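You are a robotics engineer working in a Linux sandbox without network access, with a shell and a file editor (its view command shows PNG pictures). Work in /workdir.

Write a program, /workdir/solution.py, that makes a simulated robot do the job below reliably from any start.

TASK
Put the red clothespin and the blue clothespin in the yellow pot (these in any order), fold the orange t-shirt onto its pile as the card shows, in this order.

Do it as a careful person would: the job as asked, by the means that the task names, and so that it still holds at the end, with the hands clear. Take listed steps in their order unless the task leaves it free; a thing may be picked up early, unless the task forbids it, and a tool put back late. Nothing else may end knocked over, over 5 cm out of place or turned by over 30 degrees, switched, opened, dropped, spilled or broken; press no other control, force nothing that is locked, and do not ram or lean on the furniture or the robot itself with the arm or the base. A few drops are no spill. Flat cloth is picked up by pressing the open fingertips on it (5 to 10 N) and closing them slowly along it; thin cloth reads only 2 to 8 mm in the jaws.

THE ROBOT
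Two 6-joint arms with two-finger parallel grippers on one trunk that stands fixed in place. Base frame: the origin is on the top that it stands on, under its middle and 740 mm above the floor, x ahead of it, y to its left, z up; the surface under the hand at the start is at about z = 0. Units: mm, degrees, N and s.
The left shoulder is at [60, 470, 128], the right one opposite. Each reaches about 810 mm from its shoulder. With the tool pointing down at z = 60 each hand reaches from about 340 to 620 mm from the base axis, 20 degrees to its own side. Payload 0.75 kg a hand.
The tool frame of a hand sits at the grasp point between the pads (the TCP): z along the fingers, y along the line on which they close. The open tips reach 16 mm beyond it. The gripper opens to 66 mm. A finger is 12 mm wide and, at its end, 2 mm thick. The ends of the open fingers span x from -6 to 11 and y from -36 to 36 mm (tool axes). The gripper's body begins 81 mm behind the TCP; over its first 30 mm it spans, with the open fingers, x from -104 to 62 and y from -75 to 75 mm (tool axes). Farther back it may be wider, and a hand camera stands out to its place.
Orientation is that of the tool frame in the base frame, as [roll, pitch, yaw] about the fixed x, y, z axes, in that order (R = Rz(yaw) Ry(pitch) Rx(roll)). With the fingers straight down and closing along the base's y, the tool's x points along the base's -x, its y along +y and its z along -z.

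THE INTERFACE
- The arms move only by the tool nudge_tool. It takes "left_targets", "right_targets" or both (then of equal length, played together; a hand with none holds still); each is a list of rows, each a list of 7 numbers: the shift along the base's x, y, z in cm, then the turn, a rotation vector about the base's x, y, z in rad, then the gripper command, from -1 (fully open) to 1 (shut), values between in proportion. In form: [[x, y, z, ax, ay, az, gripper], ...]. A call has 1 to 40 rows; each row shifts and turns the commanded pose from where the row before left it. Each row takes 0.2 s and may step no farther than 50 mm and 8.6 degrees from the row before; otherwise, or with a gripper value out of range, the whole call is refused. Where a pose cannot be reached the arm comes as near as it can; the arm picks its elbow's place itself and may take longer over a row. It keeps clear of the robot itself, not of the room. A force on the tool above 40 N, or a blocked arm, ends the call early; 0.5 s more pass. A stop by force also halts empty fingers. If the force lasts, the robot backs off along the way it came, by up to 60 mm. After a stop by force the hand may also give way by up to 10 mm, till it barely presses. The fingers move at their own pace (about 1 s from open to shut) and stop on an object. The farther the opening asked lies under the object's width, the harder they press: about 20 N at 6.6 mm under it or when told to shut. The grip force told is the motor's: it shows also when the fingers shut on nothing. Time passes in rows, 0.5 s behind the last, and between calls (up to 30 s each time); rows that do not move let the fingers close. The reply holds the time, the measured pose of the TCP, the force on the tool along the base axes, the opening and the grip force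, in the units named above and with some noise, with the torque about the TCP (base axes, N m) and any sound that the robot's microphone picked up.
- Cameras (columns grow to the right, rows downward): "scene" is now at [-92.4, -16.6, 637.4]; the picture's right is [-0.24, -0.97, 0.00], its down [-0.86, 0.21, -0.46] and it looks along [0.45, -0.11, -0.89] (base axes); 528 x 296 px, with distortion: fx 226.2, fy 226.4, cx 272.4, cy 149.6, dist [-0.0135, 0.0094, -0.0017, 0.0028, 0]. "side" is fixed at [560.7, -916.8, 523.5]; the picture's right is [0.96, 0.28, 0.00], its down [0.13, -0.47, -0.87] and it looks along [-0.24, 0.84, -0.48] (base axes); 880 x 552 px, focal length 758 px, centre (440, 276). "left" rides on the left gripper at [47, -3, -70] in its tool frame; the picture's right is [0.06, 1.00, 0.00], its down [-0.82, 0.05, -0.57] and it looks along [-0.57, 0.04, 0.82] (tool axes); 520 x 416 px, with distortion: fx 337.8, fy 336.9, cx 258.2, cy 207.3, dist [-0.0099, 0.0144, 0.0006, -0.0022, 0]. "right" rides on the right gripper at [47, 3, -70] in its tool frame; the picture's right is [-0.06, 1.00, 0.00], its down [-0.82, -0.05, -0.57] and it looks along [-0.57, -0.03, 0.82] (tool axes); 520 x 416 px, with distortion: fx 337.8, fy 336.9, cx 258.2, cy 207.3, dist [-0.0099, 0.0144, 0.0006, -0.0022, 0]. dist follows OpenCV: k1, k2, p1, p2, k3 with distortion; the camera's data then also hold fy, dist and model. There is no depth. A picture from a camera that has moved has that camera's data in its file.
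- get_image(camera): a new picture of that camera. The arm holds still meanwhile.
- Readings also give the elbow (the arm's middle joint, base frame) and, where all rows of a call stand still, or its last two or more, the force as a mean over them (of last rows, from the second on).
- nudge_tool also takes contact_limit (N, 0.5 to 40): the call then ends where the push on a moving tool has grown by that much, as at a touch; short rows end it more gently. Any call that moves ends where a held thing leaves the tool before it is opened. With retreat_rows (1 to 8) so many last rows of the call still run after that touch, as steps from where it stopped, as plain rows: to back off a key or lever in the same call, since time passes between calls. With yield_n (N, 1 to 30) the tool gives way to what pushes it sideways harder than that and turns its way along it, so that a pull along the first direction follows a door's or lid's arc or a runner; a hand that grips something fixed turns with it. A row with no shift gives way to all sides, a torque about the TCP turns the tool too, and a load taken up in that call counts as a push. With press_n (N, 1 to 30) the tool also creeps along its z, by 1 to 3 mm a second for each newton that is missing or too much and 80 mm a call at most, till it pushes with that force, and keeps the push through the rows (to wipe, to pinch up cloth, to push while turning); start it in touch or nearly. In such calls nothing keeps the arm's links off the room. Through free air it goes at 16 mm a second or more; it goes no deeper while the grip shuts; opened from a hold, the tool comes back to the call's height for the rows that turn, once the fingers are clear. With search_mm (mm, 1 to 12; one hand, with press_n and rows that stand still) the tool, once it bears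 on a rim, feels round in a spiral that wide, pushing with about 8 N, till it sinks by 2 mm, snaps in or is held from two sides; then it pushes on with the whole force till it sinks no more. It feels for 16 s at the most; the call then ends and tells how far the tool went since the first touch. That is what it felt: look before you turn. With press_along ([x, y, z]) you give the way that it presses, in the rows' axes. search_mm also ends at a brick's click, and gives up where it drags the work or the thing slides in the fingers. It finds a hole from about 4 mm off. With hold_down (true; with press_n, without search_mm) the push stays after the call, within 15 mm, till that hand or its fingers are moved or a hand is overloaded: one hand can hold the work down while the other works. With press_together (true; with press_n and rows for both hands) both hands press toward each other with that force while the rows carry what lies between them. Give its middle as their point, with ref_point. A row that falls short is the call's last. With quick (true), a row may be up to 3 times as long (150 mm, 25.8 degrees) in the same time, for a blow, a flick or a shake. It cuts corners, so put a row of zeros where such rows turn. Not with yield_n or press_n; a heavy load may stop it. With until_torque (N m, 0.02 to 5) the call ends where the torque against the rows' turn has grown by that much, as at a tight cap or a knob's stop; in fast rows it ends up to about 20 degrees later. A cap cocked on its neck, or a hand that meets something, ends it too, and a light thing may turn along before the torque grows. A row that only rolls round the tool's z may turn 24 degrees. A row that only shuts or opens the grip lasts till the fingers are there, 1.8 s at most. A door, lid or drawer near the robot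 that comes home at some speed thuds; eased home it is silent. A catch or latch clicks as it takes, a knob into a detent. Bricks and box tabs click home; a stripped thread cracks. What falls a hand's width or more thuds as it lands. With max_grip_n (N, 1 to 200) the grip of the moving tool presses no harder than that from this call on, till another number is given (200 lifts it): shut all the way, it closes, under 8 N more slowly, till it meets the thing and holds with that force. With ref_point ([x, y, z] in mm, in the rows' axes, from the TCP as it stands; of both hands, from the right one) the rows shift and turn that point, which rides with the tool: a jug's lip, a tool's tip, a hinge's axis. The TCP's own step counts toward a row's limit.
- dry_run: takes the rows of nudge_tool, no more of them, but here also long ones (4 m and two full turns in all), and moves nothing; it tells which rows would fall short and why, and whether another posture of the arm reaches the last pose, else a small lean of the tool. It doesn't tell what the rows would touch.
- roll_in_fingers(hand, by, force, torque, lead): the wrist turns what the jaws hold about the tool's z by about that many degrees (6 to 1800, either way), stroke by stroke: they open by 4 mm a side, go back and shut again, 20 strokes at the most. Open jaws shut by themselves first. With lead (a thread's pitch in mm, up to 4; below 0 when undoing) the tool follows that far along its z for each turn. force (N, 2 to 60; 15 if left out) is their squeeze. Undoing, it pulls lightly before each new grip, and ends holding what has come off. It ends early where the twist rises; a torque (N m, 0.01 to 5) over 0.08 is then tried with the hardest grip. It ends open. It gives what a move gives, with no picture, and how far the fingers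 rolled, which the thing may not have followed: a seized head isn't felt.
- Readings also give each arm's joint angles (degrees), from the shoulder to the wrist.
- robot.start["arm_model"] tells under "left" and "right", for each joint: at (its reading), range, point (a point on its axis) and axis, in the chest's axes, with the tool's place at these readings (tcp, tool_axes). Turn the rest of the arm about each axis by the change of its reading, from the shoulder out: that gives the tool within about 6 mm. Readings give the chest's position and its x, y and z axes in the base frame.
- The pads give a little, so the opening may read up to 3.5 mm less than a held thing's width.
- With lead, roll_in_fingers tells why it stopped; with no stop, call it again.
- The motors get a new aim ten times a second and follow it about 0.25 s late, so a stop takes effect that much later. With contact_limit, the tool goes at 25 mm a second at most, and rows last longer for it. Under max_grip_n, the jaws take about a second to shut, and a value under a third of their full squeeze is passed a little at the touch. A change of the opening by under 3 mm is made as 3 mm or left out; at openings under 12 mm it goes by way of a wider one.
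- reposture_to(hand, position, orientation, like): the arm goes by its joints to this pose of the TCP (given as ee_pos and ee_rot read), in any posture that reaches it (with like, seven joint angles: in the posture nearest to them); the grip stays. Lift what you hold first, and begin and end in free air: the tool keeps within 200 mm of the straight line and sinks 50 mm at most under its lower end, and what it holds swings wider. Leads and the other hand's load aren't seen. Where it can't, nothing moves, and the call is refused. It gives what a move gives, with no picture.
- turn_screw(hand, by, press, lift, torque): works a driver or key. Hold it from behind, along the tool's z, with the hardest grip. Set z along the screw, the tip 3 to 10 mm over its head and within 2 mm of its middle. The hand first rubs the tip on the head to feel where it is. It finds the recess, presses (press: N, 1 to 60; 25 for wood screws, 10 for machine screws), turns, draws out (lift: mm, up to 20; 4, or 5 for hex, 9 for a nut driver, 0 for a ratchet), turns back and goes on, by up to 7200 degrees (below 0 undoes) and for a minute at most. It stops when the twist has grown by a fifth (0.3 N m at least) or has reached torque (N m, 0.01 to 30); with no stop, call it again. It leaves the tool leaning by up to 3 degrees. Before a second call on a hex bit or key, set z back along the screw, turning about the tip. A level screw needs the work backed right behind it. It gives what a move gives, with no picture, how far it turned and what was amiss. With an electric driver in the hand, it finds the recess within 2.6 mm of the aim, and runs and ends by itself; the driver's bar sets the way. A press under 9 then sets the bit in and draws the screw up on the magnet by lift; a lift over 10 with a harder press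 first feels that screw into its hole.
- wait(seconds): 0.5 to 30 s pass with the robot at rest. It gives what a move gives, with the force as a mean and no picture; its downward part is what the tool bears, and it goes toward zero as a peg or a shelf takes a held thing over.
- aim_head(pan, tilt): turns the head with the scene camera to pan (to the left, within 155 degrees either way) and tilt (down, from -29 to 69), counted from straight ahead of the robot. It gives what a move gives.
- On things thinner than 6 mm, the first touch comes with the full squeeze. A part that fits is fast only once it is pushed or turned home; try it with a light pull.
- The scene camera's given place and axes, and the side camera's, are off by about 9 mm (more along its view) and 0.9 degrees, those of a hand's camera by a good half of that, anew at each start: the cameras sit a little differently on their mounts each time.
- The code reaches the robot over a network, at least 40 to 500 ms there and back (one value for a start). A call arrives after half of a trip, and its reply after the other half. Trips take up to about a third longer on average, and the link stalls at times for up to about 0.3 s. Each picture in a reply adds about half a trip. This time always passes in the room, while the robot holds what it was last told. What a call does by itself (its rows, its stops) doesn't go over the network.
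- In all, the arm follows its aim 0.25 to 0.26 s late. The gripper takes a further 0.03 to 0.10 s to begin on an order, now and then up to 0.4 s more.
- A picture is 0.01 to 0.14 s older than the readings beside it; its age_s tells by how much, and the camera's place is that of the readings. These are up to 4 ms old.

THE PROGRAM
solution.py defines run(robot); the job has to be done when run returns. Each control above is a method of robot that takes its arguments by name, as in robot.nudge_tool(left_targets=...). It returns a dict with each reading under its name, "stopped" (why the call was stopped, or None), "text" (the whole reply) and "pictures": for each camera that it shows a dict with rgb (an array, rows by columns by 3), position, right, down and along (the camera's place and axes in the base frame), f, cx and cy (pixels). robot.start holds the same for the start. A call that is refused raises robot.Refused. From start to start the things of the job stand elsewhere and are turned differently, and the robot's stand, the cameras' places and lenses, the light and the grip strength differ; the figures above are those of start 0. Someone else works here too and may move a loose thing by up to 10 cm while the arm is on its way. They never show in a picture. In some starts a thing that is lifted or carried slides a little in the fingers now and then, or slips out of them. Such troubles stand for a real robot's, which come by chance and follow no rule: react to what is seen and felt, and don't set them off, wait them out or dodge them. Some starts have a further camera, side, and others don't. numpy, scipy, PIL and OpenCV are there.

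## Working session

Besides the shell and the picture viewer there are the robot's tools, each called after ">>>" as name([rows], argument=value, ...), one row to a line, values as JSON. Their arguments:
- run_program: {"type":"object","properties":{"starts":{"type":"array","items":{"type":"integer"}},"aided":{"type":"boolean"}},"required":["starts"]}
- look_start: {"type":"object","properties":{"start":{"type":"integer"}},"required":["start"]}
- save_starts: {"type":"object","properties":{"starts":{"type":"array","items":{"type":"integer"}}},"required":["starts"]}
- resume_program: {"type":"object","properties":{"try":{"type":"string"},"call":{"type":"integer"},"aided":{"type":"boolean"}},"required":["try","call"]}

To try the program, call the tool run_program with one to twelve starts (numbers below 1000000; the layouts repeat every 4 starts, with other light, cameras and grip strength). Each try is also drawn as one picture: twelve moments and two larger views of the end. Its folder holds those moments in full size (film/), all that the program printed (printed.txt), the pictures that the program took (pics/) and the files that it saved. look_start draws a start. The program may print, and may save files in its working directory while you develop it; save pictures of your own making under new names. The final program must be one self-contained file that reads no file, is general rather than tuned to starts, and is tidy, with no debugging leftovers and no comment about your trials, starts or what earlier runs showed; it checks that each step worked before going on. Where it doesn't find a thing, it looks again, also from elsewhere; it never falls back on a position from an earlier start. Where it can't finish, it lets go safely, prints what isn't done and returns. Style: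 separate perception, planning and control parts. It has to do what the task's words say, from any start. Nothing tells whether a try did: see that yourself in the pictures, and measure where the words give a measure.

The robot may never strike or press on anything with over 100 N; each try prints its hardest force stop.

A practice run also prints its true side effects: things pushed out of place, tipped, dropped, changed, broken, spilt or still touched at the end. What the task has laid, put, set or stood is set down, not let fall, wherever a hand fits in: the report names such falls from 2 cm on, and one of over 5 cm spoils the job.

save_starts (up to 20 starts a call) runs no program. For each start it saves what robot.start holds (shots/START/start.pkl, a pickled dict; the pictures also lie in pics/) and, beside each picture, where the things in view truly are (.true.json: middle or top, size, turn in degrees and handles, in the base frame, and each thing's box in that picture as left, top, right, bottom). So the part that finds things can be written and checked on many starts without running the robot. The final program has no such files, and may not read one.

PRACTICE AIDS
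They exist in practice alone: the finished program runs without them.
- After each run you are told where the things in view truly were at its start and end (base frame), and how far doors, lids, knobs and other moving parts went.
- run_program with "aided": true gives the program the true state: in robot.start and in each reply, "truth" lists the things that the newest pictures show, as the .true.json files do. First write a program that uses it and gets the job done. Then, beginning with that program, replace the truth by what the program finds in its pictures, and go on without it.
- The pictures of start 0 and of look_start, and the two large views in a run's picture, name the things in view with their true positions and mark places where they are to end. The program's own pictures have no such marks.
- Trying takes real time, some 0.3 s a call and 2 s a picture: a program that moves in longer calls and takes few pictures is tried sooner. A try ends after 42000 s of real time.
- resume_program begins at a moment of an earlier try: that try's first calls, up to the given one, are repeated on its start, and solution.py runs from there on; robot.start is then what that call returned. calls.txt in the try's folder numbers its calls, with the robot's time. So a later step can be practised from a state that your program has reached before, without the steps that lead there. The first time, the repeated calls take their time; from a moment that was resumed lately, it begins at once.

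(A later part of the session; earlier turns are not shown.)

```bash
cd /workdir; wc -l p/*.py; cat mkp.sh; cat ed.py
```

```text
  109 p/1geometry.py
  363 p/2perception.py
  384 p/3planning.py
  187 p/4control.py
  313 p/5task.py
   77 p/dev.py
 1433 total
#!/bin/bash
# mkp.sh [extra files]: builds solution.py from p/
cd /workdir; cat p/[1-5]*.py "$@" > ${OUT:-solution.py}
def sub(f,*pairs):
    s=open(f).read()
    for a,b in pairs:
        assert s.count(a)==1,(f,s.count(a),a); s=s.replace(a,b)
    open(f,'w').write(s)
def between(f,a,b,new):
    s=open(f).read(); i=s.index(a); j=s.index(b,i); open(f,'w').write(s[:i]+new+s[j:])
```

```bash
cd /workdir; cat p/1geometry.py p/2perception.py
```

```text
"""Puts the two clothespins in the pot, then folds the orange t-shirt onto its pile.

The shirt is unfolded by hanging it from its tips, laid out face down between pot and pile, and
folded as on the card. Only one hand reaches the pile, so the pile is slid to where both hands can
lay the folded shirt on it, and slid back afterwards. Units: mm, degrees and N, in the base frame.
"""
import math
from collections import namedtuple

import cv2
import numpy as np
from scipy.optimize import least_squares
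from scipy.spatial import cKDTree
from scipy.spatial.transform import Rotation


class Trouble(Exception):
    """A step that did not work."""


# ================================================================ geometry

UP = np.array([0., 0., 1.])
AHEAD, LEFT = np.eye(2)


def norm(vector):
    return float(np.linalg.norm(vector))


def unit(vector):
    return np.asarray(vector, float) / max(norm(vector), 1e-9)


def heading(vector):
    return math.degrees(math.atan2(vector[1], vector[0]))


def compass(degrees):
    return np.array([math.cos(math.radians(degrees)), math.sin(math.radians(degrees))])


def turned(vector):
    """A level direction, turned a quarter to the left."""
    return np.array([-vector[1], vector[0]])


def wrap(degrees, period=360.):
    return (degrees + period / 2) % period - period / 2


def point(xy, z):
    return np.array([xy[0], xy[1], z], float)


def spun(vector):
    """The matrix of a rotation vector."""
    return cv2.Rodrigues(np.asarray(vector, float))[0]


def twist_between(first, second):
    return Rotation.from_matrix(second @ first.T).as_rotvec()


class Frame(namedtuple('Frame', 'origin up scale', defaults=(1.,))):
    """A shirt's own axes on the top: v runs along up from the hem's middle, u to the left of it."""

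    @property
    def across(self):
        return turned(self.up)

    def way(self, *uv):
        return np.reshape(uv, (-1, 2)).squeeze() @ np.array([self.across, self.up])

    def place(self, *uv):
        return self.origin + self.scale * self.way(*uv)

    def local(self, points):
        return (points - self.origin) @ np.array([self.across, self.up]).T / self.scale


class Line(namedtuple('Line', 'at normal')):
    def depth(self, points):
        return (points - self.at) @ self.normal

    def mirrored(self, points):
        return points - 2 * np.multiply.outer(self.depth(points), self.normal)

    def mirrored_ways(self, ways):
        return self.mirrored(self.at + ways) - self.at


class Box(namedtuple('Box', 'middle axis length width')):
    def corners(self):
        return np.array([self.middle + along * self.axis * self.length / 2 + across * turned(self.axis) * self.width / 2
                         for along, across in ((1, 1), (1, -1), (-1, -1), (-1, 1))])

    def beyond(self, points):
        """How far points lie outside the box; below zero inside it."""
        local = np.abs((points - self.middle) @ np.array([self.axis, turned(self.axis)]).T)
        return (local - [self.length / 2, self.width / 2]).max(-1)

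    def facing(self, way):
        """The same box, described by the axis nearest to a direction."""
        if abs(self.axis @ way) < abs(turned(self.axis) @ way):
            return Box(self.middle, turned(self.axis), self.width, self.length).facing(way)
        return self._replace(axis=self.axis * math.copysign(1, self.axis @ way))


# ================================================================ perception

CELL = 2.
GRID = np.array([-80., -660.]) + CELL * np.stack(np.mgrid[:350, :660], -1)
COLOURS = {'orange': (11, 35, .36), 'yellow': (37, 68, .4), 'red': (-20, 10, .36),
           'blue': (195, 245, .32), 'green': (80, 175, .09)}    # hue from, hue to, least saturation
PIN_HEIGHT, POT_HEIGHT, PILE_HEIGHT = 17., 40., 42.

# Half of the spread shirt's outline as (u, v): each part with the corner at which it ends.
HALF_OUTLINE = (('hem', (156, 0)), ('side', (157, 247)), ('armpit', (194, 238)), ('cuff', (248, 315)),
                ('sleeve', (146, 382)), ('shoulder', (52, 425)), ('neck', (0, 416)))
TELLING = {'hem': .6, 'side': .6, 'armpit': 2., 'cuff': 1.6, 'sleeve': 1.2, 'shoulder': 1., 'neck': 1.4}
SHIRT_LENGTH = 425.
CHEST_PRINT = (0., 308.)


class View:
    """One picture with its camera's geometry."""

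    def __init__(self, picture, shift=(0., 0., 0.), twist=np.eye(3)):
        self.rgb = np.asarray(picture['rgb'])
        self.eye = np.asarray(picture['position'], float) + shift
        self.axes = twist @ np.column_stack([picture[name] for name in ('right', 'down', 'along')])
        self.lens = np.array([[picture['f'], 0, picture['cx']],
                              [0, picture.get('fy', picture['f']), picture['cy']], [0, 0, 1.]])
        self.dist = np.asarray(picture.get('dist', np.zeros(5)), float)

    def pixels(self, points):
        local = (np.asarray(points, float) - self.eye) @ self.axes
        x, y = np.moveaxis(np.clip(local[..., :2] / np.maximum(local[..., 2:], 1e-3), -2.5, 2.5), -1, 0)
        k1, k2, p1, p2, k3 = self.dist
        r2 = x * x + y * y
        radial = 1 + r2 * (k1 + r2 * (k2 + r2 * k3))
        bent = np.stack([x * radial + 2 * p1 * x * y + p2 * (r2 + 2 * x * x),
                         y * radial + p1 * (r2 + 2 * y * y) + 2 * p2 * x * y], -1)
        return bent * np.diag(self.lens)[:2] + self.lens[:2, 2]

    def sample(self, image, points):
        return cv2.remap(image, self.pixels(points).astype(np.float32), None, cv2.INTER_LINEAR)

    def table_white(self):
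        """The colour of the bare top, by which a picture's cast is taken out."""
        colours = self.sample(self.rgb, np.insert(GRID[70:240:2, 80:-80:2], 2, 0, -1)).reshape(-1, 3).astype(float)
        pale = colours[(np.ptp(colours, axis=1) < .3 * colours.max(1)) & (colours.min(1) > 60)]
        if len(pale) < 50:
            return np.full(3, 200.)
        return np.median(pale[pale.sum(1) >= np.median(pale.sum(1))], 0)


class Sheet:
    """A picture redrawn on a plane, true to scale for things in that plane."""

    def __init__(self, view, white, points):
        rgb = view.sample((view.rgb / white).astype(np.float32), points)
        hue, self.saturation, self.value = cv2.split(cv2.cvtColor(rgb, cv2.COLOR_RGB2HSV))
        self.hue = wrap(hue - 120) + 120

    def mask(self, colour):
        first, last, least = COLOURS[colour]
        return (self.hue > first) & (self.hue < last) & (self.saturation > least) & (self.value > .12)


def grown(mask, by):
    size = 2 * int(round(abs(by) / CELL)) + 1
    change = cv2.dilate if by > 0 else cv2.erode
    return change(mask.astype(np.uint8), cv2.getStructuringElement(cv2.MORPH_ELLIPSE, (size, size))) > 0


def patches(mask):
    """The largest connected parts of a mask, largest first."""
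    count, labels, stats, _ = cv2.connectedComponentsWithStats(mask.astype(np.uint8))
    return [labels == 1 + index for index in np.argsort(-stats[1:count, cv2.CC_STAT_AREA])[:6]]


def area(mask):
    return mask.sum() * CELL ** 2


def solid(mask, least):
    """The largest patch of a mask without specks and holes, or None if it is under an area."""
    for patch in patches(grown(grown(grown(mask, -2), 4), -2))[:1]:
        rim = cv2.findContours(patch.astype(np.uint8), cv2.RETR_EXTERNAL, cv2.CHAIN_APPROX_SIMPLE)[0]
        whole = cv2.fillPoly(np.zeros(patch.shape, np.uint8), rim, 1) > 0
        if area(whole) > least:
            return whole
    return None


def rim_of(mask):
    """The points of a patch's outline with their outward directions."""
    rim = max(cv2.findContours(mask.astype(np.uint8), cv2.RETR_EXTERNAL, cv2.CHAIN_APPROX_NONE)[0], key=len)
    columns, rows = rim[::2, 0].T
    slope = np.stack(np.gradient(cv2.GaussianBlur(mask.astype(np.float32), (0, 0), 2.)), -1)[rows, columns]
    normals = -slope / np.maximum(np.linalg.norm(slope, axis=1, keepdims=True), 1e-6)
    return GRID[rows, columns] + normals * CELL / 2, normals


def box_of(mask):
    """The box along a patch's straight sides; round corners and small bumps do not count."""
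    points, normals = rim_of(mask)
    angles = np.degrees(np.arctan2(normals[:, 1], normals[:, 0]))
    angle = max(range(90), key=lambda tried: np.sum(np.abs(wrap(angles - tried, 90)) < 10))
    for _ in range(3):
        ways = np.array([compass(angle + quarter) for quarter in (0, 90, 180, 270)])
        sides = [points[normals @ way > .9] if np.sum(normals @ way > .9) > 3 else points for way in ways]
        reach = [np.percentile(side @ way, 60) for side, way in zip(sides, ways)]
        moments = np.zeros(2)
        for side, way, far in zip(sides, ways, reach):
            near = side[np.abs(side @ way - far) < 7]
            if len(near) > 3:
                along, out = (near - near.mean(0)) @ turned(way), (near - near.mean(0)) @ way
                moments += along @ along, -along @ out
        angle += heading(moments)
    middle = ways[0] * (reach[0] - reach[2]) / 2 + ways[1] * (reach[1] - reach[3]) / 2
    return Box(middle, ways[0], reach[0] + reach[2], reach[1] + reach[3])


def shirt_model(step=6.):
    """Points along the spread shirt's outline, their outward directions, their parts, and the polygon."""
    points, normals, parts = [], [], []
    corners = np.array([(0, 0)] + [corner for _, corner in HALF_OUTLINE], float)
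    for side in (1, -1):
        for (part, _), start, end in zip(HALF_OUTLINE, corners, corners[1:]):
            count = round(norm(end - start) / step)
            points += [(start + (end - start) * (index + .5) / count) * (side, 1) for index in range(count)]
            normals += [-turned(unit(end - start)) * (side, 1)] * count
            parts += [(part, side)] * count
    return np.array(points), np.array(normals), parts, np.vstack([corners, corners[-2:0:-1] * (-1, 1)])


MODEL_POINTS, MODEL_NORMALS, MODEL_PARTS, MODEL_POLYGON = shirt_model()
MODEL_WEIGHTS = np.array([TELLING[part] for part, _ in MODEL_PARTS])


def drawn(polygon):
    cells = np.round((polygon - GRID[0, 0]) / CELL).astype(np.int32)[:, ::-1]
    return cv2.fillPoly(np.zeros(GRID.shape[:2], np.uint8), [cells], 1) > 0


def likely_frames(points, normals, crease, count=16, cell=10., size=140):
    """Lets each pair of like-facing points of picture and model vote for where the shirt lies."""
    corner = points.mean(0) - cell * size / 2
    middle = np.array([0., SHIRT_LENGTH / 2])
    middles = corner + cell * (np.stack(np.mgrid[:size, :size], -1) + .5)
    found = []
    for angle in range(0, 360, 4):
        frame = Frame(np.zeros(2), compass(angle))
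        seen, modelled = np.nonzero(normals @ frame.way(MODEL_NORMALS).T > .96)
        cells = ((points[seen] - frame.way(MODEL_POINTS - middle)[modelled] - corner) / cell).astype(int)
        votes = np.bincount(np.clip(cells, 0, size - 1) @ (size, 1), MODEL_WEIGHTS[modelled], size * size)
        votes = cv2.GaussianBlur(votes.reshape(size, size), (3, 3), .7)
        votes[crease.depth(middles) < (90 if abs(frame.up @ crease.normal) < .24 else -15)] = 0
        for _ in range(2):
            row, column = np.unravel_index(votes.argmax(), votes.shape)
            found.append((votes[row, column], frame._replace(origin=middles[row, column] - frame.way(middle))))
            votes[max(row - 4, 0):row + 5, max(column - 4, 0):column + 5] = 0
    frames = []
    for _, frame in sorted(found, key=lambda entry: -entry[0]):
        if not any(frame.up @ kept.up > .985 and norm(frame.place(middle) - kept.place(middle)) < 40 for kept in frames):
            frames.append(frame)
        if len(frames) == count:
            break
    return frames


def straight_edge(points, normals, outward):
    """The line along the longest straight piece of an outline that faces about outward."""
    facing = points[normals @ outward > .8]
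    if len(facing) < 8:
        raise Trouble('no straight edge is seen')

    def along(angle):
        depths = facing @ compass(angle)
        near = np.abs(depths - depths[:, None]) < 4
        return facing[near[near.sum(1).argmax()]]

    piece = max((along(heading(outward) + change) for change in range(-20, 21, 2)), key=len)
    normal = np.linalg.eigh(np.cov(piece.T))[1][:, 0]
    return Line(piece.mean(0), normal * math.copysign(1, -normal @ outward))


class Fit(namedtuple('Fit', 'frame crease score found')):
    """The shirt as a flat model whose part before the crease is folded over; found marks its outline's points."""

    def place(self, u, v):
        at = self.frame.place(u, v)
        return at if self.crease.depth(at) > 0 else self.crease.mirrored(at)

    def way(self, u, v, way):
        way = self.frame.way(way)
        return way if self.crease.depth(self.frame.place(u, v)) > 0 else self.crease.mirrored_ways(way)

    def seen(self, part, side, near=None):
        """The share of a part of the outline that was found; of all of it, or of what is near a point (u, v)."""
        chosen = np.array([name == (part, side) for name in MODEL_PARTS])
        if near is not None:
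            chosen &= np.linalg.norm(MODEL_POINTS - near, axis=1) < 90
        return self.found[chosen].mean()

    def overlap(self, u, v):
        """How deep a point lies within the part on the crease's other side; below zero clear of it."""
        twin = self.frame.local(self.crease.mirrored(self.frame.place(u, v)))
        return cv2.pointPolygonTest(MODEL_POLYGON.astype(np.float32), tuple(twin.tolist()), True)


def fit_shirt(mask):
    """Lays the model on a patch, as a shirt comes to lie that is drawn toward the robot by two points."""
    points, normals = rim_of(mask)
    crease = straight_edge(points, normals, -AHEAD)
    free = (crease.depth(points) > 14) | (normals @ crease.normal > -.7)
    points = np.vstack([points[free], crease.mirrored(points[free])])
    normals = np.vstack([normals[free], crease.mirrored_ways(normals[free])])
    tree = cKDTree(np.hstack([points, normals * 16]))
    beyond, wide = crease.depth(GRID) > 0, grown(mask, 10)

    def refined(frame):
        for reach in (22, 18, 15, 13, 11, 10, 10, 10):
            model, ways = frame.place(MODEL_POINTS), frame.way(MODEL_NORMALS)
            misses, nearest = tree.query(np.hstack([model, ways * 16]))
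            weights = np.maximum(1 - (misses / reach) ** 2, 0)[:, None]
            levers = (model - frame.origin) / 200
            effects = np.column_stack([ways, np.sum(levers * ways[:, ::-1] * (1, -1), 1), np.sum(levers * ways, 1)]) * weights
            offsets = np.sum((points[nearest] - model) * ways * weights, 1)
            change = np.linalg.solve(effects.T @ effects + np.diag([.3, .3, .3, 4]),
                                     effects.T @ offsets - (0, 0, 0, 800 * (frame.scale - 1)))
            frame = Frame(frame.origin + change[:2], compass(heading(frame.up) + math.degrees(change[2] / 200)),
                          frame.scale + change[3] / 200)
        polygon = frame.place(MODEL_POLYGON)
        covered = drawn(polygon) | drawn(crease.mirrored(polygon))
        amiss = area(mask & beyond & ~grown(covered, 10)) / 30 + area(covered & beyond & ~wide) / 60
        return Fit(frame, crease, 6 * MODEL_WEIGHTS @ np.maximum(1 - (misses / 14) ** 2, 0) - amiss, misses < 14)

    return max(map(refined, likely_frames(points, normals, crease)), key=lambda fit: fit.score)


def tip_of(mask, merit):
    """The point of a patch's outline with most merit, and the direction from there into the cloth."""
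    points, _ = rim_of(mask)
    tip = points[np.argmax(merit(points))]
    cloth = GRID[mask]
    return tip, unit(cloth[np.linalg.norm(cloth - tip, axis=1) < 45].mean(0) - tip)


def edges_at(mask, frame, v):
    """The least and greatest u that a patch covers at some v, or None."""
    local = frame.local(GRID[mask])
    row = local[np.abs(local[:, 1] - v) < 5, 0]
    return (row.min(), row.max()) if len(row) else None


class Scene:
    """What one picture shows on the top."""

    def __init__(self, view, edge=None):
        self.view = view
        self.white = view.table_white()
        self.plans = {}
        self.edge = edge or self.front_edge()
        self.top = (GRID[..., 0] > -10) & (GRID[..., 0] < self.edge + 25) & (np.abs(GRID[..., 1]) < 610)

    def plan(self, z):
        if z not in self.plans:
            self.plans[z] = Sheet(self.view, self.white, np.insert(GRID, 2, z, -1))
        return self.plans[z]

    def footprint(self, colour, *heights):
        """What has a colour at all these heights; so the sides of a thick thing do not widen it."""
        return np.all([self.top] + [self.plan(z).mask(colour) for z in heights], 0)

    def front_edge(self):
        """How far ahead the top ends."""
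        bare = (self.plan(0).saturation < .09) & (self.plan(0).value > .6)
        share = bare[:, np.abs(GRID[0, :, 1]) < 280].mean(1)
        rows = np.flatnonzero(GRID[:, 0, 0] > 380)[:-5]
        drops = [share[row - 5:row].mean() - share[row:row + 5].mean() for row in rows]
        return float(GRID[rows[np.argmax(drops)], 0, 0])

    def pot(self):
        mask = solid(self.footprint('yellow', 4, POT_HEIGHT - 2), 4000)
        return None if mask is None else box_of(mask)

    def pile(self):
        mask = solid(self.footprint('green', PILE_HEIGHT - 14, PILE_HEIGHT - 4), 20000)
        return None if mask is None else box_of(mask).facing(AHEAD)

    def stack(self, near):
        """The pile with the folded shirt on it."""
        cloth = [np.any([self.plan(z).mask(colour) for colour in ('blue', 'green', 'orange')], 0)
                 for z in (4, PILE_HEIGHT + 12)]
        mask = solid(cloth[0] & cloth[1] & (near.beyond(GRID) < 80), 20000)
        return None if mask is None else box_of(mask).facing(AHEAD)

    def pin(self, colour, z=PIN_HEIGHT / 2, within=True):
        mask = self.footprint(colour, z) & within
        for other in ('orange', 'green'):
            large = solid(self.footprint(other, z), 9000)
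            if large is not None:
                mask &= ~grown(large, 12 if other == 'orange' else 24)
        for patch in patches(grown(mask, 4)):
            if 350 < area(patch & mask) < 3200:
                points = GRID[patch & mask]
                axis = np.linalg.eigh(np.cov(points.T))[1][:, 1]
                along, across = ((points - points.mean(0)) @ way for way in (axis, turned(axis)))
                if 45 < np.ptp(along) < 110 and np.ptp(across) < 42:
                    middle = points.mean(0) + axis * (along.min() + along.max()) / 2
                    return Box(middle, axis, np.ptp(along), np.ptp(across))
        return None

    def shirt(self, *heights):
        return solid(self.footprint('orange', *heights), 6000)

    def shows_print(self, frame):
        chest = np.linalg.norm(GRID - frame.place(CHEST_PRINT), axis=-1) < 32
        return area(chest & ~self.plan(4).mask('orange')) > 400

    def wrinkles(self, frame):
        """How dark, in percent, the darkest streaks on the shirt's back are."""
        u, v = np.moveaxis(frame.local(GRID), -1, 0)
        cloth = grown(self.plan(4).mask('orange'), -6).astype(np.float32)
        light = np.log(self.plan(4).value + .02) * cloth
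        fine, coarse = (cv2.GaussianBlur(light, (0, 0), size) / (cv2.GaussianBlur(cloth, (0, 0), size) + 1e-4)
                        for size in (2., 9.))
        back = (cloth > 0) & (u > -95) & (u < 130) & (v > 40) & (v < 350)
        return 100 * np.percentile((coarse - fine)[back], 99) if back.any() else 100.

    def hanging_length(self, held):
        """How far the shirt hangs down from a point."""
        way = unit(held[:2] - self.view.eye[:2])
        drop, aside = np.mgrid[0:held[2]:CELL, -170:170:CELL]
        points = held - drop[..., None] * UP + aside[..., None] * point(turned(way), 0)
        mask = solid(Sheet(self.view, self.white, points).mask('orange'), 1000)
        return 0. if mask is None else float(drop[mask].max())


def find_fingertips(view, at, turn):
    """The pixel of the shut fingers' point, which is darker than its shadow on the top; None if unclear."""
    tip, root = view.pixels([at, at - 36 * turn[:, 2]])
    way = unit(tip - root)
    scale = norm(at - view.eye) / view.lens[0, 0]
    along, across = np.mgrid[-70:60, -60:61] / scale
    pixels = (tip + along[..., None] * way + across[..., None] * turned(way)).astype(np.float32)
    light = cv2.remap((view.rgb / view.table_white()).max(2).astype(np.float32), pixels, None, cv2.INTER_CUBIC)
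    dark = light < np.percentile(light[10:50, 35:-35], 20) + .11
    labels = cv2.connectedComponents(dark.astype(np.uint8))[1]
    finger = labels == np.bincount(labels[10:50][dark[10:50]]).argmax()
    last = np.flatnonzero(finger.any(1))[-1]
    if 25 < last < 125 and finger[last - 8].sum() <= 22 and finger[last - 20].sum() <= 36:
        return pixels[last, int(round(np.nonzero(finger[last - 4:last + 1])[1].mean()))]
    return None


def fit_camera(picture, tips, pixels):
    """The shift and turn of a camera that put the fingertips where they were seen."""
    def camera(change):
        return change[:3], spun(change[3:] / 1000)

    def misses(change):
        seen = (View(picture, *camera(change)).pixels(tips) - pixels).ravel()
        return np.r_[seen / np.sqrt(1 + np.abs(seen) / 2) / 1.2, change[:3] / 8, change[3:] / 14]

    return camera(least_squares(misses, np.zeros(6), x_scale=10).x)
```

```bash
cd /workdir; cat p/3planning.py
```

```text
# ================================================================ planning: the arms' reach

HANDS = ('left', 'right')
SIDE = {'left': 1., 'right': -1.}
OTHER = {'left': 'right', 'right': 'left'}
SHOULDER = {hand: np.array([60., 470. * SIDE[hand], 128.]) for hand in HANDS}
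UPPER_ARM, FOREARM, HAND = 306., 300., 216.
TIP = 16.           # the fingertips lie this far beyond the TCP
OPENING = 66.
ROLL_RANGE = 166.
UPRIGHT = np.zeros(2)

Pose = namedtuple('Pose', 'at turn gap', defaults=(None,) * 3)      # at: the point between the fingertips
Grasp = namedtuple('Grasp', 'at yaw gap lean height', defaults=(UPRIGHT, 18.))


def leaned(turn, lean):
    """Swings the fingertips toward a level vector, by as many degrees as it is long."""
    return spun(point(-turned(lean), 0) * math.pi / 180) @ turn


def orient(yaw, lean=UPRIGHT):
    """Fingers down, closing across the heading yaw; then leaned."""
    return leaned(spun(UP * math.radians(yaw)) @ np.diag([-1., 1., -1.]), lean)


def yaw_of(turn):
    return heading(turn[:, 1]) - 90


def outward(hand, at):
    return unit(at[:2] - SHOULDER[hand][:2])


def joints(hand, at, turn):
    """Elbow-up joint angles: base, shoulder, elbow, forearm roll, wrist pitch, tool roll."""
    wrist = at - HAND * turn[:, 2] - SHOULDER[hand]
    span = norm(wrist)
    if not 150 < span < UPPER_ARM + FOREARM - 4:
        return None
    line = math.atan2(math.hypot(*wrist[:2]), wrist[2])
    upper = line - math.acos((UPPER_ARM ** 2 + span ** 2 - FOREARM ** 2) / (2 * UPPER_ARM * span))
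    fore = line + math.acos((FOREARM ** 2 + span ** 2 - UPPER_ARM ** 2) / (2 * FOREARM * span))
    base = heading(wrist)
    ahead = compass(base)
    forearm = np.array([point(ahead * math.cos(fore), -math.sin(fore)), point(turned(ahead), 0),
                        point(ahead * math.sin(fore), math.cos(fore))])
    tool = forearm @ turn
    shoulder = math.degrees(upper) - 11.3
    return np.array([base, shoulder, math.degrees(fore) - shoulder, heading((tool[0, 2], -tool[1, 2])),
                     math.degrees(math.acos(min(1., max(-1., tool[2, 2])))), heading((-tool[2, 0], -tool[2, 1]))])


def slack(hand, at, turn):
    """Degrees left before a joint's end, a straight elbow or a straight wrist."""
    angles = joints(hand, at, turn)
    if angles is None:
        return -90.
    _, shoulder, elbow, roll, pitch, _ = angles
    return min(70 - shoulder, shoulder + 100, elbow - 34, 170 - elbow, 160 - abs(roll), pitch - 14, 125 - pitch)


def tool_roll(hand, pose):
    angles = joints(hand, pose.at, pose.turn)
    return 0. if angles is None else angles[5]


def unwound(hand, before, pose):
    """The pose, rolled back as far as it would wind the wrist past its end."""
    start = tool_roll(hand, before)
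    roll = start + wrap(tool_roll(hand, pose) - start)
    excess = roll - np.clip(roll, -ROLL_RANGE, ROLL_RANGE)
    return pose._replace(turn=pose.turn @ spun(UP * math.radians(excess)))


def reaching(hand, at, turn, way=None):
    """The turn, leaned along a way no farther than the arm needs to get there."""
    way = outward(hand, at) if way is None else way
    best, most = turn, slack(hand, at, turn)
    for degrees in [*range(2, 110, 2), *range(-2, -40, -2)]:
        if most > 5:
            break
        tried = leaned(turn, way * degrees)
        left = slack(hand, at, tried)
        if left > most + .5:
            best, most = tried, left
    return best


def stance(hand, xy, z, yaw, lean=UPRIGHT, gap=None):
    """A pose within reach; what lean the reach asks for keeps both fingertips level, if it can."""
    at = point(xy, z)
    share = compass(yaw) @ outward(hand, at)
    turn = reaching(hand, at, orient(yaw, lean), compass(yaw) * np.sign(share) if abs(share) > .7 else None)
    return Pose(at, turn if slack(hand, at, turn) > 5 else reaching(hand, at, orient(yaw, lean)), gap)


def parked(hand):
    """Out of the head camera's sight of the top's middle, pot and pile."""
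    return Pose(np.array([200., 400. * SIDE[hand], 285.]), orient(-40 * SIDE[hand]), OPENING)


def yaw_for(hand, at, closing):
    """The yaw at which the jaws close along a direction, with the wrist least rolled."""
    ahead = heading(outward(hand, at))
    return ahead + wrap(heading(closing) + 90 - ahead, 180)


def grasp_along(hand, at, closing, gap, **more):
    return Grasp(at, yaw_for(hand, at, closing), gap, **more)


def can_pinch(hand, at, edge, reach=690.):
    return 175 < norm(at - SHOULDER[hand][:2]) < reach and at[0] < edge - 12 and norm(at) > 95


# ================================================================ planning: spreading the shirt

HEM_HAND, COLLAR_HAND = 'left', 'right'
DIAGONAL = 460.     # between the grasps on a hem corner and on the opposite sleeve
SLACK_SPAN = 345.
STRETCH = .021      # share of its length by which the cloth gives for each newton
HEAP_AREA = 46000.
SURE_FIT = 480.

# How the shirt is held by two hands: their distance, how far it hangs down from them, the y of the
# hem hand, and for each hand the x at which it lets go and how much higher it goes than the other.
Drape = namedtuple('Drape', 'span depth hem_y ends lifts')


def free_lane(pot, pile):
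    """The y range that pot and pile leave free."""
    return -300. if pot is None else pot.corners()[:, 1].max(), pile.corners()[:, 1].min() - 10


def heap_grasp(mask, edge, pile):
    """A hand and a place well inside the cloth, as near to the top's middle as may be."""
    depth = cv2.distanceTransform(mask.astype(np.uint8), cv2.DIST_L2, 5) * CELL
    merit = np.minimum(depth, 60) - .15 * np.linalg.norm(GRID - (280, -40), axis=-1)
    merit[~mask | (GRID[..., 0] > edge - 25) | (np.linalg.norm(GRID, axis=-1) < 100)] = -1e3
    at = GRID[np.unravel_index(merit.argmax(), merit.shape)]
    hand = COLLAR_HAND if can_pinch(COLLAR_HAND, at, edge, 620) else HEM_HAND
    return hand, Grasp(at, heading(outward(hand, at)), OPENING, height=40. + PILE_HEIGHT * (pile.beyond(at) < 30))


def tip_grasp(hand, tip, inward):
    """One finger beyond the tip and one on the cloth, or one on either side where that keeps them level."""
    far = norm(tip - SHOULDER[hand][:2]) > 575
    if far and abs(inward @ outward(hand, tip)) > .7:
        return grasp_along(hand, tip + inward * 22, turned(inward), 50.)
    return grasp_along(hand, tip + inward * 12, inward, 50.)


def stray_grasp(mask, edge):
    """For cloth of unknown shape: a hand and the tip that lies farthest ahead, most often a hem corner."""
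    for hand in HANDS:
        tip, inward = tip_of(mask, lambda points: points[:, 0] - [1e3 * (not can_pinch(hand, at, edge)) for at in points])
        if can_pinch(hand, tip, edge):
            return hand, tip_grasp(hand, tip, inward)
    raise Trouble('the t-shirt lies out of reach')


def hang_pose(hand, z=540.):
    xy = np.array([370., -65. * SIDE[hand]])
    return stance(hand, xy, z, heading(outward(hand, xy)))


def trail_way(hand, length, lane, to_the_end):
    """Lays the hanging shirt down so that its lowest tip ends alone, where the other hand reaches it."""
    top = np.clip(length + 15, 220, 540)
    xy = np.array([165., np.clip(190. * SIDE[hand], lane[0] + 80, lane[1] - 80)])
    heights = [max(top - 250, 60)] + [45] * to_the_end
    return [hang_pose(hand, top)] + [stance(hand, xy, z, heading(outward(hand, xy))) for z in heights]


def sleeve_grasp(fit, side):
    """On a sleeve's upper edge, a little beyond the shoulder seam; None unless that lies flat and free."""
    uv = 182 * side, 350
    at, overlap = fit.place(*uv), fit.overlap(*uv)
    if fit.score < SURE_FIT or fit.seen('sleeve', side) < .6 or overlap > -5 or fit.crease.depth(at) < 70:
        return None
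    out = fit.way(*uv, (.55 * side, .84))
    if overlap > -40:
        return grasp_along(COLLAR_HAND, at + 6 * out, out, 34.)
    far = norm(at - SHOULDER[COLLAR_HAND][:2]) > 575
    return grasp_along(COLLAR_HAND, at, out if far else fit.way(*uv, (.94 * side, .34)), 44.)


def hem_grasp(mask, fit, side):
    """On a hem corner that lies flat and free, or is drawn out to a tip at the crease; else None."""
    uv = 156 * side, 0
    corner = fit.place(*uv)
    flat = fit.crease.depth(corner) > 70
    out, within = (fit.way(*uv, (.7 * side, -.7)), 45) if flat else (unit(corner - fit.place(0, 200)), 100)
    tip, inward = tip_of(mask, lambda points: points @ out - 1e3 * (np.linalg.norm(points - corner, axis=1) > within))
    if fit.score < SURE_FIT or norm(tip - corner) > within or flat and fit.overlap(143 * side, 16) > -15:
        return None
    if flat and norm(tip - SHOULDER[HEM_HAND][:2]) < 600:
        return grasp_along(HEM_HAND, tip + fit.way(*uv, (-11 * side, 14)), fit.way(*uv, (1, 0)), 44.)
    return tip_grasp(HEM_HAND, tip, inward)


def side_grasps(mask, fit, edge):
    """A hem corner and the sleeve of the same side, if the hands that are to hold them reach them."""
    for side in (1, -1):
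        grasps = {HEM_HAND: hem_grasp(mask, fit, side), COLLAR_HAND: sleeve_grasp(fit, side)}
        if all(grasp and can_pinch(hand, grasp.at, edge) for hand, grasp in grasps.items()):
            line = grasps[COLLAR_HAND].at - grasps[HEM_HAND].at
            if 280 < norm(line) < 400 and abs(wrap(heading(line) + 90)) < 75:
                return grasps
    return None


def corner_grasp(mask, fit, edge):
    """A sleeve for the collar hand or a hem corner for the hem hand; the shirt then hangs by a diagonal."""
    sides = sorted((1, -1), key=lambda side: -fit.place(156 * side, 0)[0])
    options = [(COLLAR_HAND, sleeve_grasp(fit, side)) for side in sides]
    options += [(HEM_HAND, hem_grasp(mask, fit, side)) for side in sides]
    return next(((hand, grasp) for hand, grasp in options if grasp and can_pinch(hand, grasp.at, edge)), None)


def diagonal_drape(span, lane):
    hem_y = min(max(DIAGONAL / 2, lane[0] + 35 + DIAGONAL), lane[1] - 20) - (DIAGONAL - span) / 2
    return Drape(span, 320., hem_y, dict.fromkeys(HANDS, 135.), dict.fromkeys(HANDS, 0.))


def side_drape(grasps, lane):
    span = np.clip(norm(grasps[HEM_HAND].at - grasps[COLLAR_HAND].at) + 10, 342, 356)
    hem_y = min(max(200., lane[0] + 12 + SHIRT_LENGTH), lane[1] - 15) - 14
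    return Drape(span, 405., hem_y, {HEM_HAND: 98., COLLAR_HAND: 68.}, {HEM_HAND: 0., COLLAR_HAND: 50.})


def drape_y(hand, drape):
    return drape.hem_y - drape.span * (hand != HEM_HAND)


def hanging_pose(hand, yaw, drape, edge):
    return stance(hand, (edge + 45, drape_y(hand, drape)), drape.depth + drape.lifts[hand] / 2, yaw)


def raising_ways(held, drape, edge):
    """Lifts the shirt by both hands and hangs it beyond the top's edge."""
    line = (held[HEM_HAND].at - held[COLLAR_HAND].at)[:2]
    swing = wrap(90 - heading(line))
    middle = ((held[HEM_HAND].at + held[COLLAR_HAND].at)[:2] / 2 + (edge - 110, drape.hem_y - drape.span / 2)) / 2
    ways = {}
    for hand, (at, turn, _) in held.items():
        yaw = yaw_of(turn)
        between = middle + compass(heading(line) + .7 * swing) * SIDE[hand] * min(norm(line), drape.span) / 2
        hanging = hanging_pose(hand, yaw + swing, drape, edge)
        ways[hand] = [stance(hand, at, max(at[2], 60), yaw), stance(hand, between, .55 * drape.depth, yaw + .7 * swing),
                      stance(hand, hanging.at - (105, 5 * SIDE[hand], 0), hanging.at[2], yaw + swing), hanging]
    return ways


def laying_ways(held, drape, edge):
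    """Draws the hanging shirt back over the top's edge, which smooths it."""
    ways = {}
    for hand, pose in held.items():
        y, lift, low = drape_y(hand, drape), drape.lifts[hand], .53 * drape.depth
        ways[hand] = [stance(hand, (x, y - inward * SIDE[hand]), z, yaw_of(pose.turn)) for x, inward, z in (
            (edge + 50, 0, low + lift), (edge - 60 - .6 * lift, 0, .46 * low + .9 * lift),
            (edge - 200 - .8 * lift, 0, 44 + .4 * lift), (drape.ends[hand], 4, 16))]
    return ways


def lies_flat(fit, held):
    """Spread out, with the hem on the hem hand's side and both hands on the near edge."""
    hem, sleeve = (fit.frame.local(held[hand].at[:2]) for hand in (HEM_HAND, COLLAR_HAND))
    parts = fit.seen('hem', 1, (156, 0)), fit.seen('side', 1), fit.seen('sleeve', 1), fit.seen('shoulder', 1)
    return (abs(wrap(heading(fit.frame.up) + 90)) < 12 and min(parts) > .75 and abs(fit.frame.scale - 1.02) < .055
            and -165 < hem[0] < -105 and -10 < hem[1] < 50 and -205 < sleeve[0] < -120 and 315 < sleeve[1] < 385)


# ================================================================ planning: folding

HEM_HALF, CHEST_HALF = 82., 89.     # half widths of the folded shirt; the hem, which ends beneath, is the narrower
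FOLDED = Box(np.zeros(2), AHEAD, 217., 178.)
STRIP_ROWS = np.arange(50., 331., 20.)

Fold = namedtuple('Fold', 'ends height leans backward')     # leans: each hand's own; backward: added on the way


def half_width(v):
    return np.interp(v, (20, 350), (HEM_HALF, CHEST_HALF))


def strip_misses(mask, frame):
    """By how much, along u, the near and the far edge miss the fold lines, in each row."""
    rows = [edges_at(mask, frame, v) for v in STRIP_ROWS]
    if None in rows:
        raise Trouble('the t-shirt is no longer where it was laid')
    return np.array(rows).T - np.outer((-1, 1), half_width(STRIP_ROWS))


def aligned(frame, misses):
    slope, offset = np.polyfit(STRIP_ROWS, misses, 1)
    return Frame(frame.place(offset, 0), unit(frame.way(slope, 1)), frame.scale)


def side_fold(frame, held, side):
    """Takes the held edge to its mirror image across that side's fold line."""
    ends = {}
    for hand, pose in held.items():
        u, v = frame.local(pose.at[:2])
        ends[hand] = frame.place(2 * side * (half_width(v) + 2) - u, v)
    return Fold(ends, 17., dict.fromkeys(HANDS, UPRIGHT), 30.)


def hem_fold(mask, frame):
    """Each hand takes one folded edge by the hem, with all its layers; returns the grasps and the fold."""
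    near, far = edges_at(mask, frame, 25)
    grasps, ends = {}, {}
    for hand, edge, out in ((HEM_HAND, near, -1), (COLLAR_HAND, far, 1)):
        grasps[hand] = grasp_along(hand, frame.place(edge - 12 * out, 22), frame.across, 50.,
                                   lean=-8 * out * frame.across, height=22.)
        ends[hand] = frame.place(out * ((far - near) / 2 - 9), 325)
    return grasps, Fold(ends, 34., {hand: grasp.lean for hand, grasp in grasps.items()}, 0.)


def fold_ways(held, fold):
    """Half an ellipse from each hand to its end, the hand leaning back from what it lays down."""
    ways = {}
    for hand, (at, turn, _) in held.items():
        travel = fold.ends[hand] - at[:2]
        ways[hand] = [stance(hand, at[:2] + travel * (1 - math.cos(math.pi * part)) / 2,
                             12 + (fold.height - 12) * part + .39 * norm(travel) * math.sin(math.pi * part),
                             yaw_of(turn), fold.leans[hand] - unit(travel) * fold.backward * part)
                      for part in np.arange(1, 7) / 6]
    return ways


def misfit(mask, box, wanted):
    """By how much a patch's box differs from a size, and how far the patch sticks out of its box."""
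    return (max(abs(box.length - wanted.length), abs(box.width - wanted.width)),
            float(box.beyond(rim_of(mask)[0]).max()))


# ================================================================ planning: onto the pile

PILE_DOCK = np.array([295., 162.])
CARRY_HALF = 62.    # half the distance between the hands on the folded end
CARRY_LEAN = 20.

Push = namedtuple('Push', 'hand touch inward travel')


def carry_pair(middle, z, yaw, lean=UPRIGHT):
    """Both hands side by side, leaned apart so that their bodies clear each other."""
    return {hand: stance(hand, middle + SIDE[hand] * CARRY_HALF * compass(yaw), z, yaw,
                         lean - SIDE[hand] * CARRY_LEAN * compass(yaw)) for hand in HANDS}


def packet_grasps(packet):
    """The folded end, with one finger of each hand scooping under it. The packet's axis points to the collar."""
    middle, across = packet.middle - packet.axis * (packet.length / 2 - 9), turned(packet.axis)
    return {hand: Grasp(middle + SIDE[hand] * CARRY_HALF * across, heading(across), 54.,
                        20 * packet.axis - SIDE[hand] * (CARRY_LEAN - 2) * across, 34.) for hand in HANDS}


def packet_ways(packet, pile):
    """Lifts the folded end, turns the chest to the robot and draws the shirt over the pile's near edge."""
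    start, yaw = packet.middle - packet.axis * (packet.length / 2 - 9), heading(turned(packet.axis))
    top, last_yaw = packet.length + 27, heading(turned(pile.axis))
    lifted, before = start + 60 * packet.axis, pile.middle - 176 * pile.axis
    raising = [carry_pair(start + 25 * packet.axis, 90, yaw), carry_pair(lifted, 190, yaw), carry_pair(lifted, top, yaw)]
    raising += [carry_pair(lifted + (before - lifted) * part, top, yaw + (last_yaw - yaw) * part)
                for part in (.25, .5, .75, 1)]
    laying = [carry_pair(pile.middle + along * pile.axis, PILE_HEIGHT + z, last_yaw, -lean * pile.axis)
              for along, z, lean in ((-151, top - 40, 0), (-91, 140, 10), (4, 80, 25), (packet.length / 2 - 19, 22, 40))]
    return [{hand: [pair[hand] for pair in pairs] for hand in HANDS} for pairs in (raising, laying)]


def pile_push(pile, goal):
    """The push on a long side that slides the pile toward a goal, as far as one hand gets it."""
    sideways = turned(pile.axis) @ (goal - pile.middle)
    inward = turned(pile.axis) * math.copysign(1, sideways)
    way = inward + pile.axis * np.clip(pile.axis @ (goal - pile.middle) / abs(sideways), -.3, .3)
    touch = pile.middle - way * (pile.width / 2 + 4)
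    if sideways > 0 and touch[1] < 130:
        return Push('right', touch, inward, way * min(sideways, (170 - touch[1]) / way[1]))
    return Push('left', touch, inward, way * abs(sideways))
```

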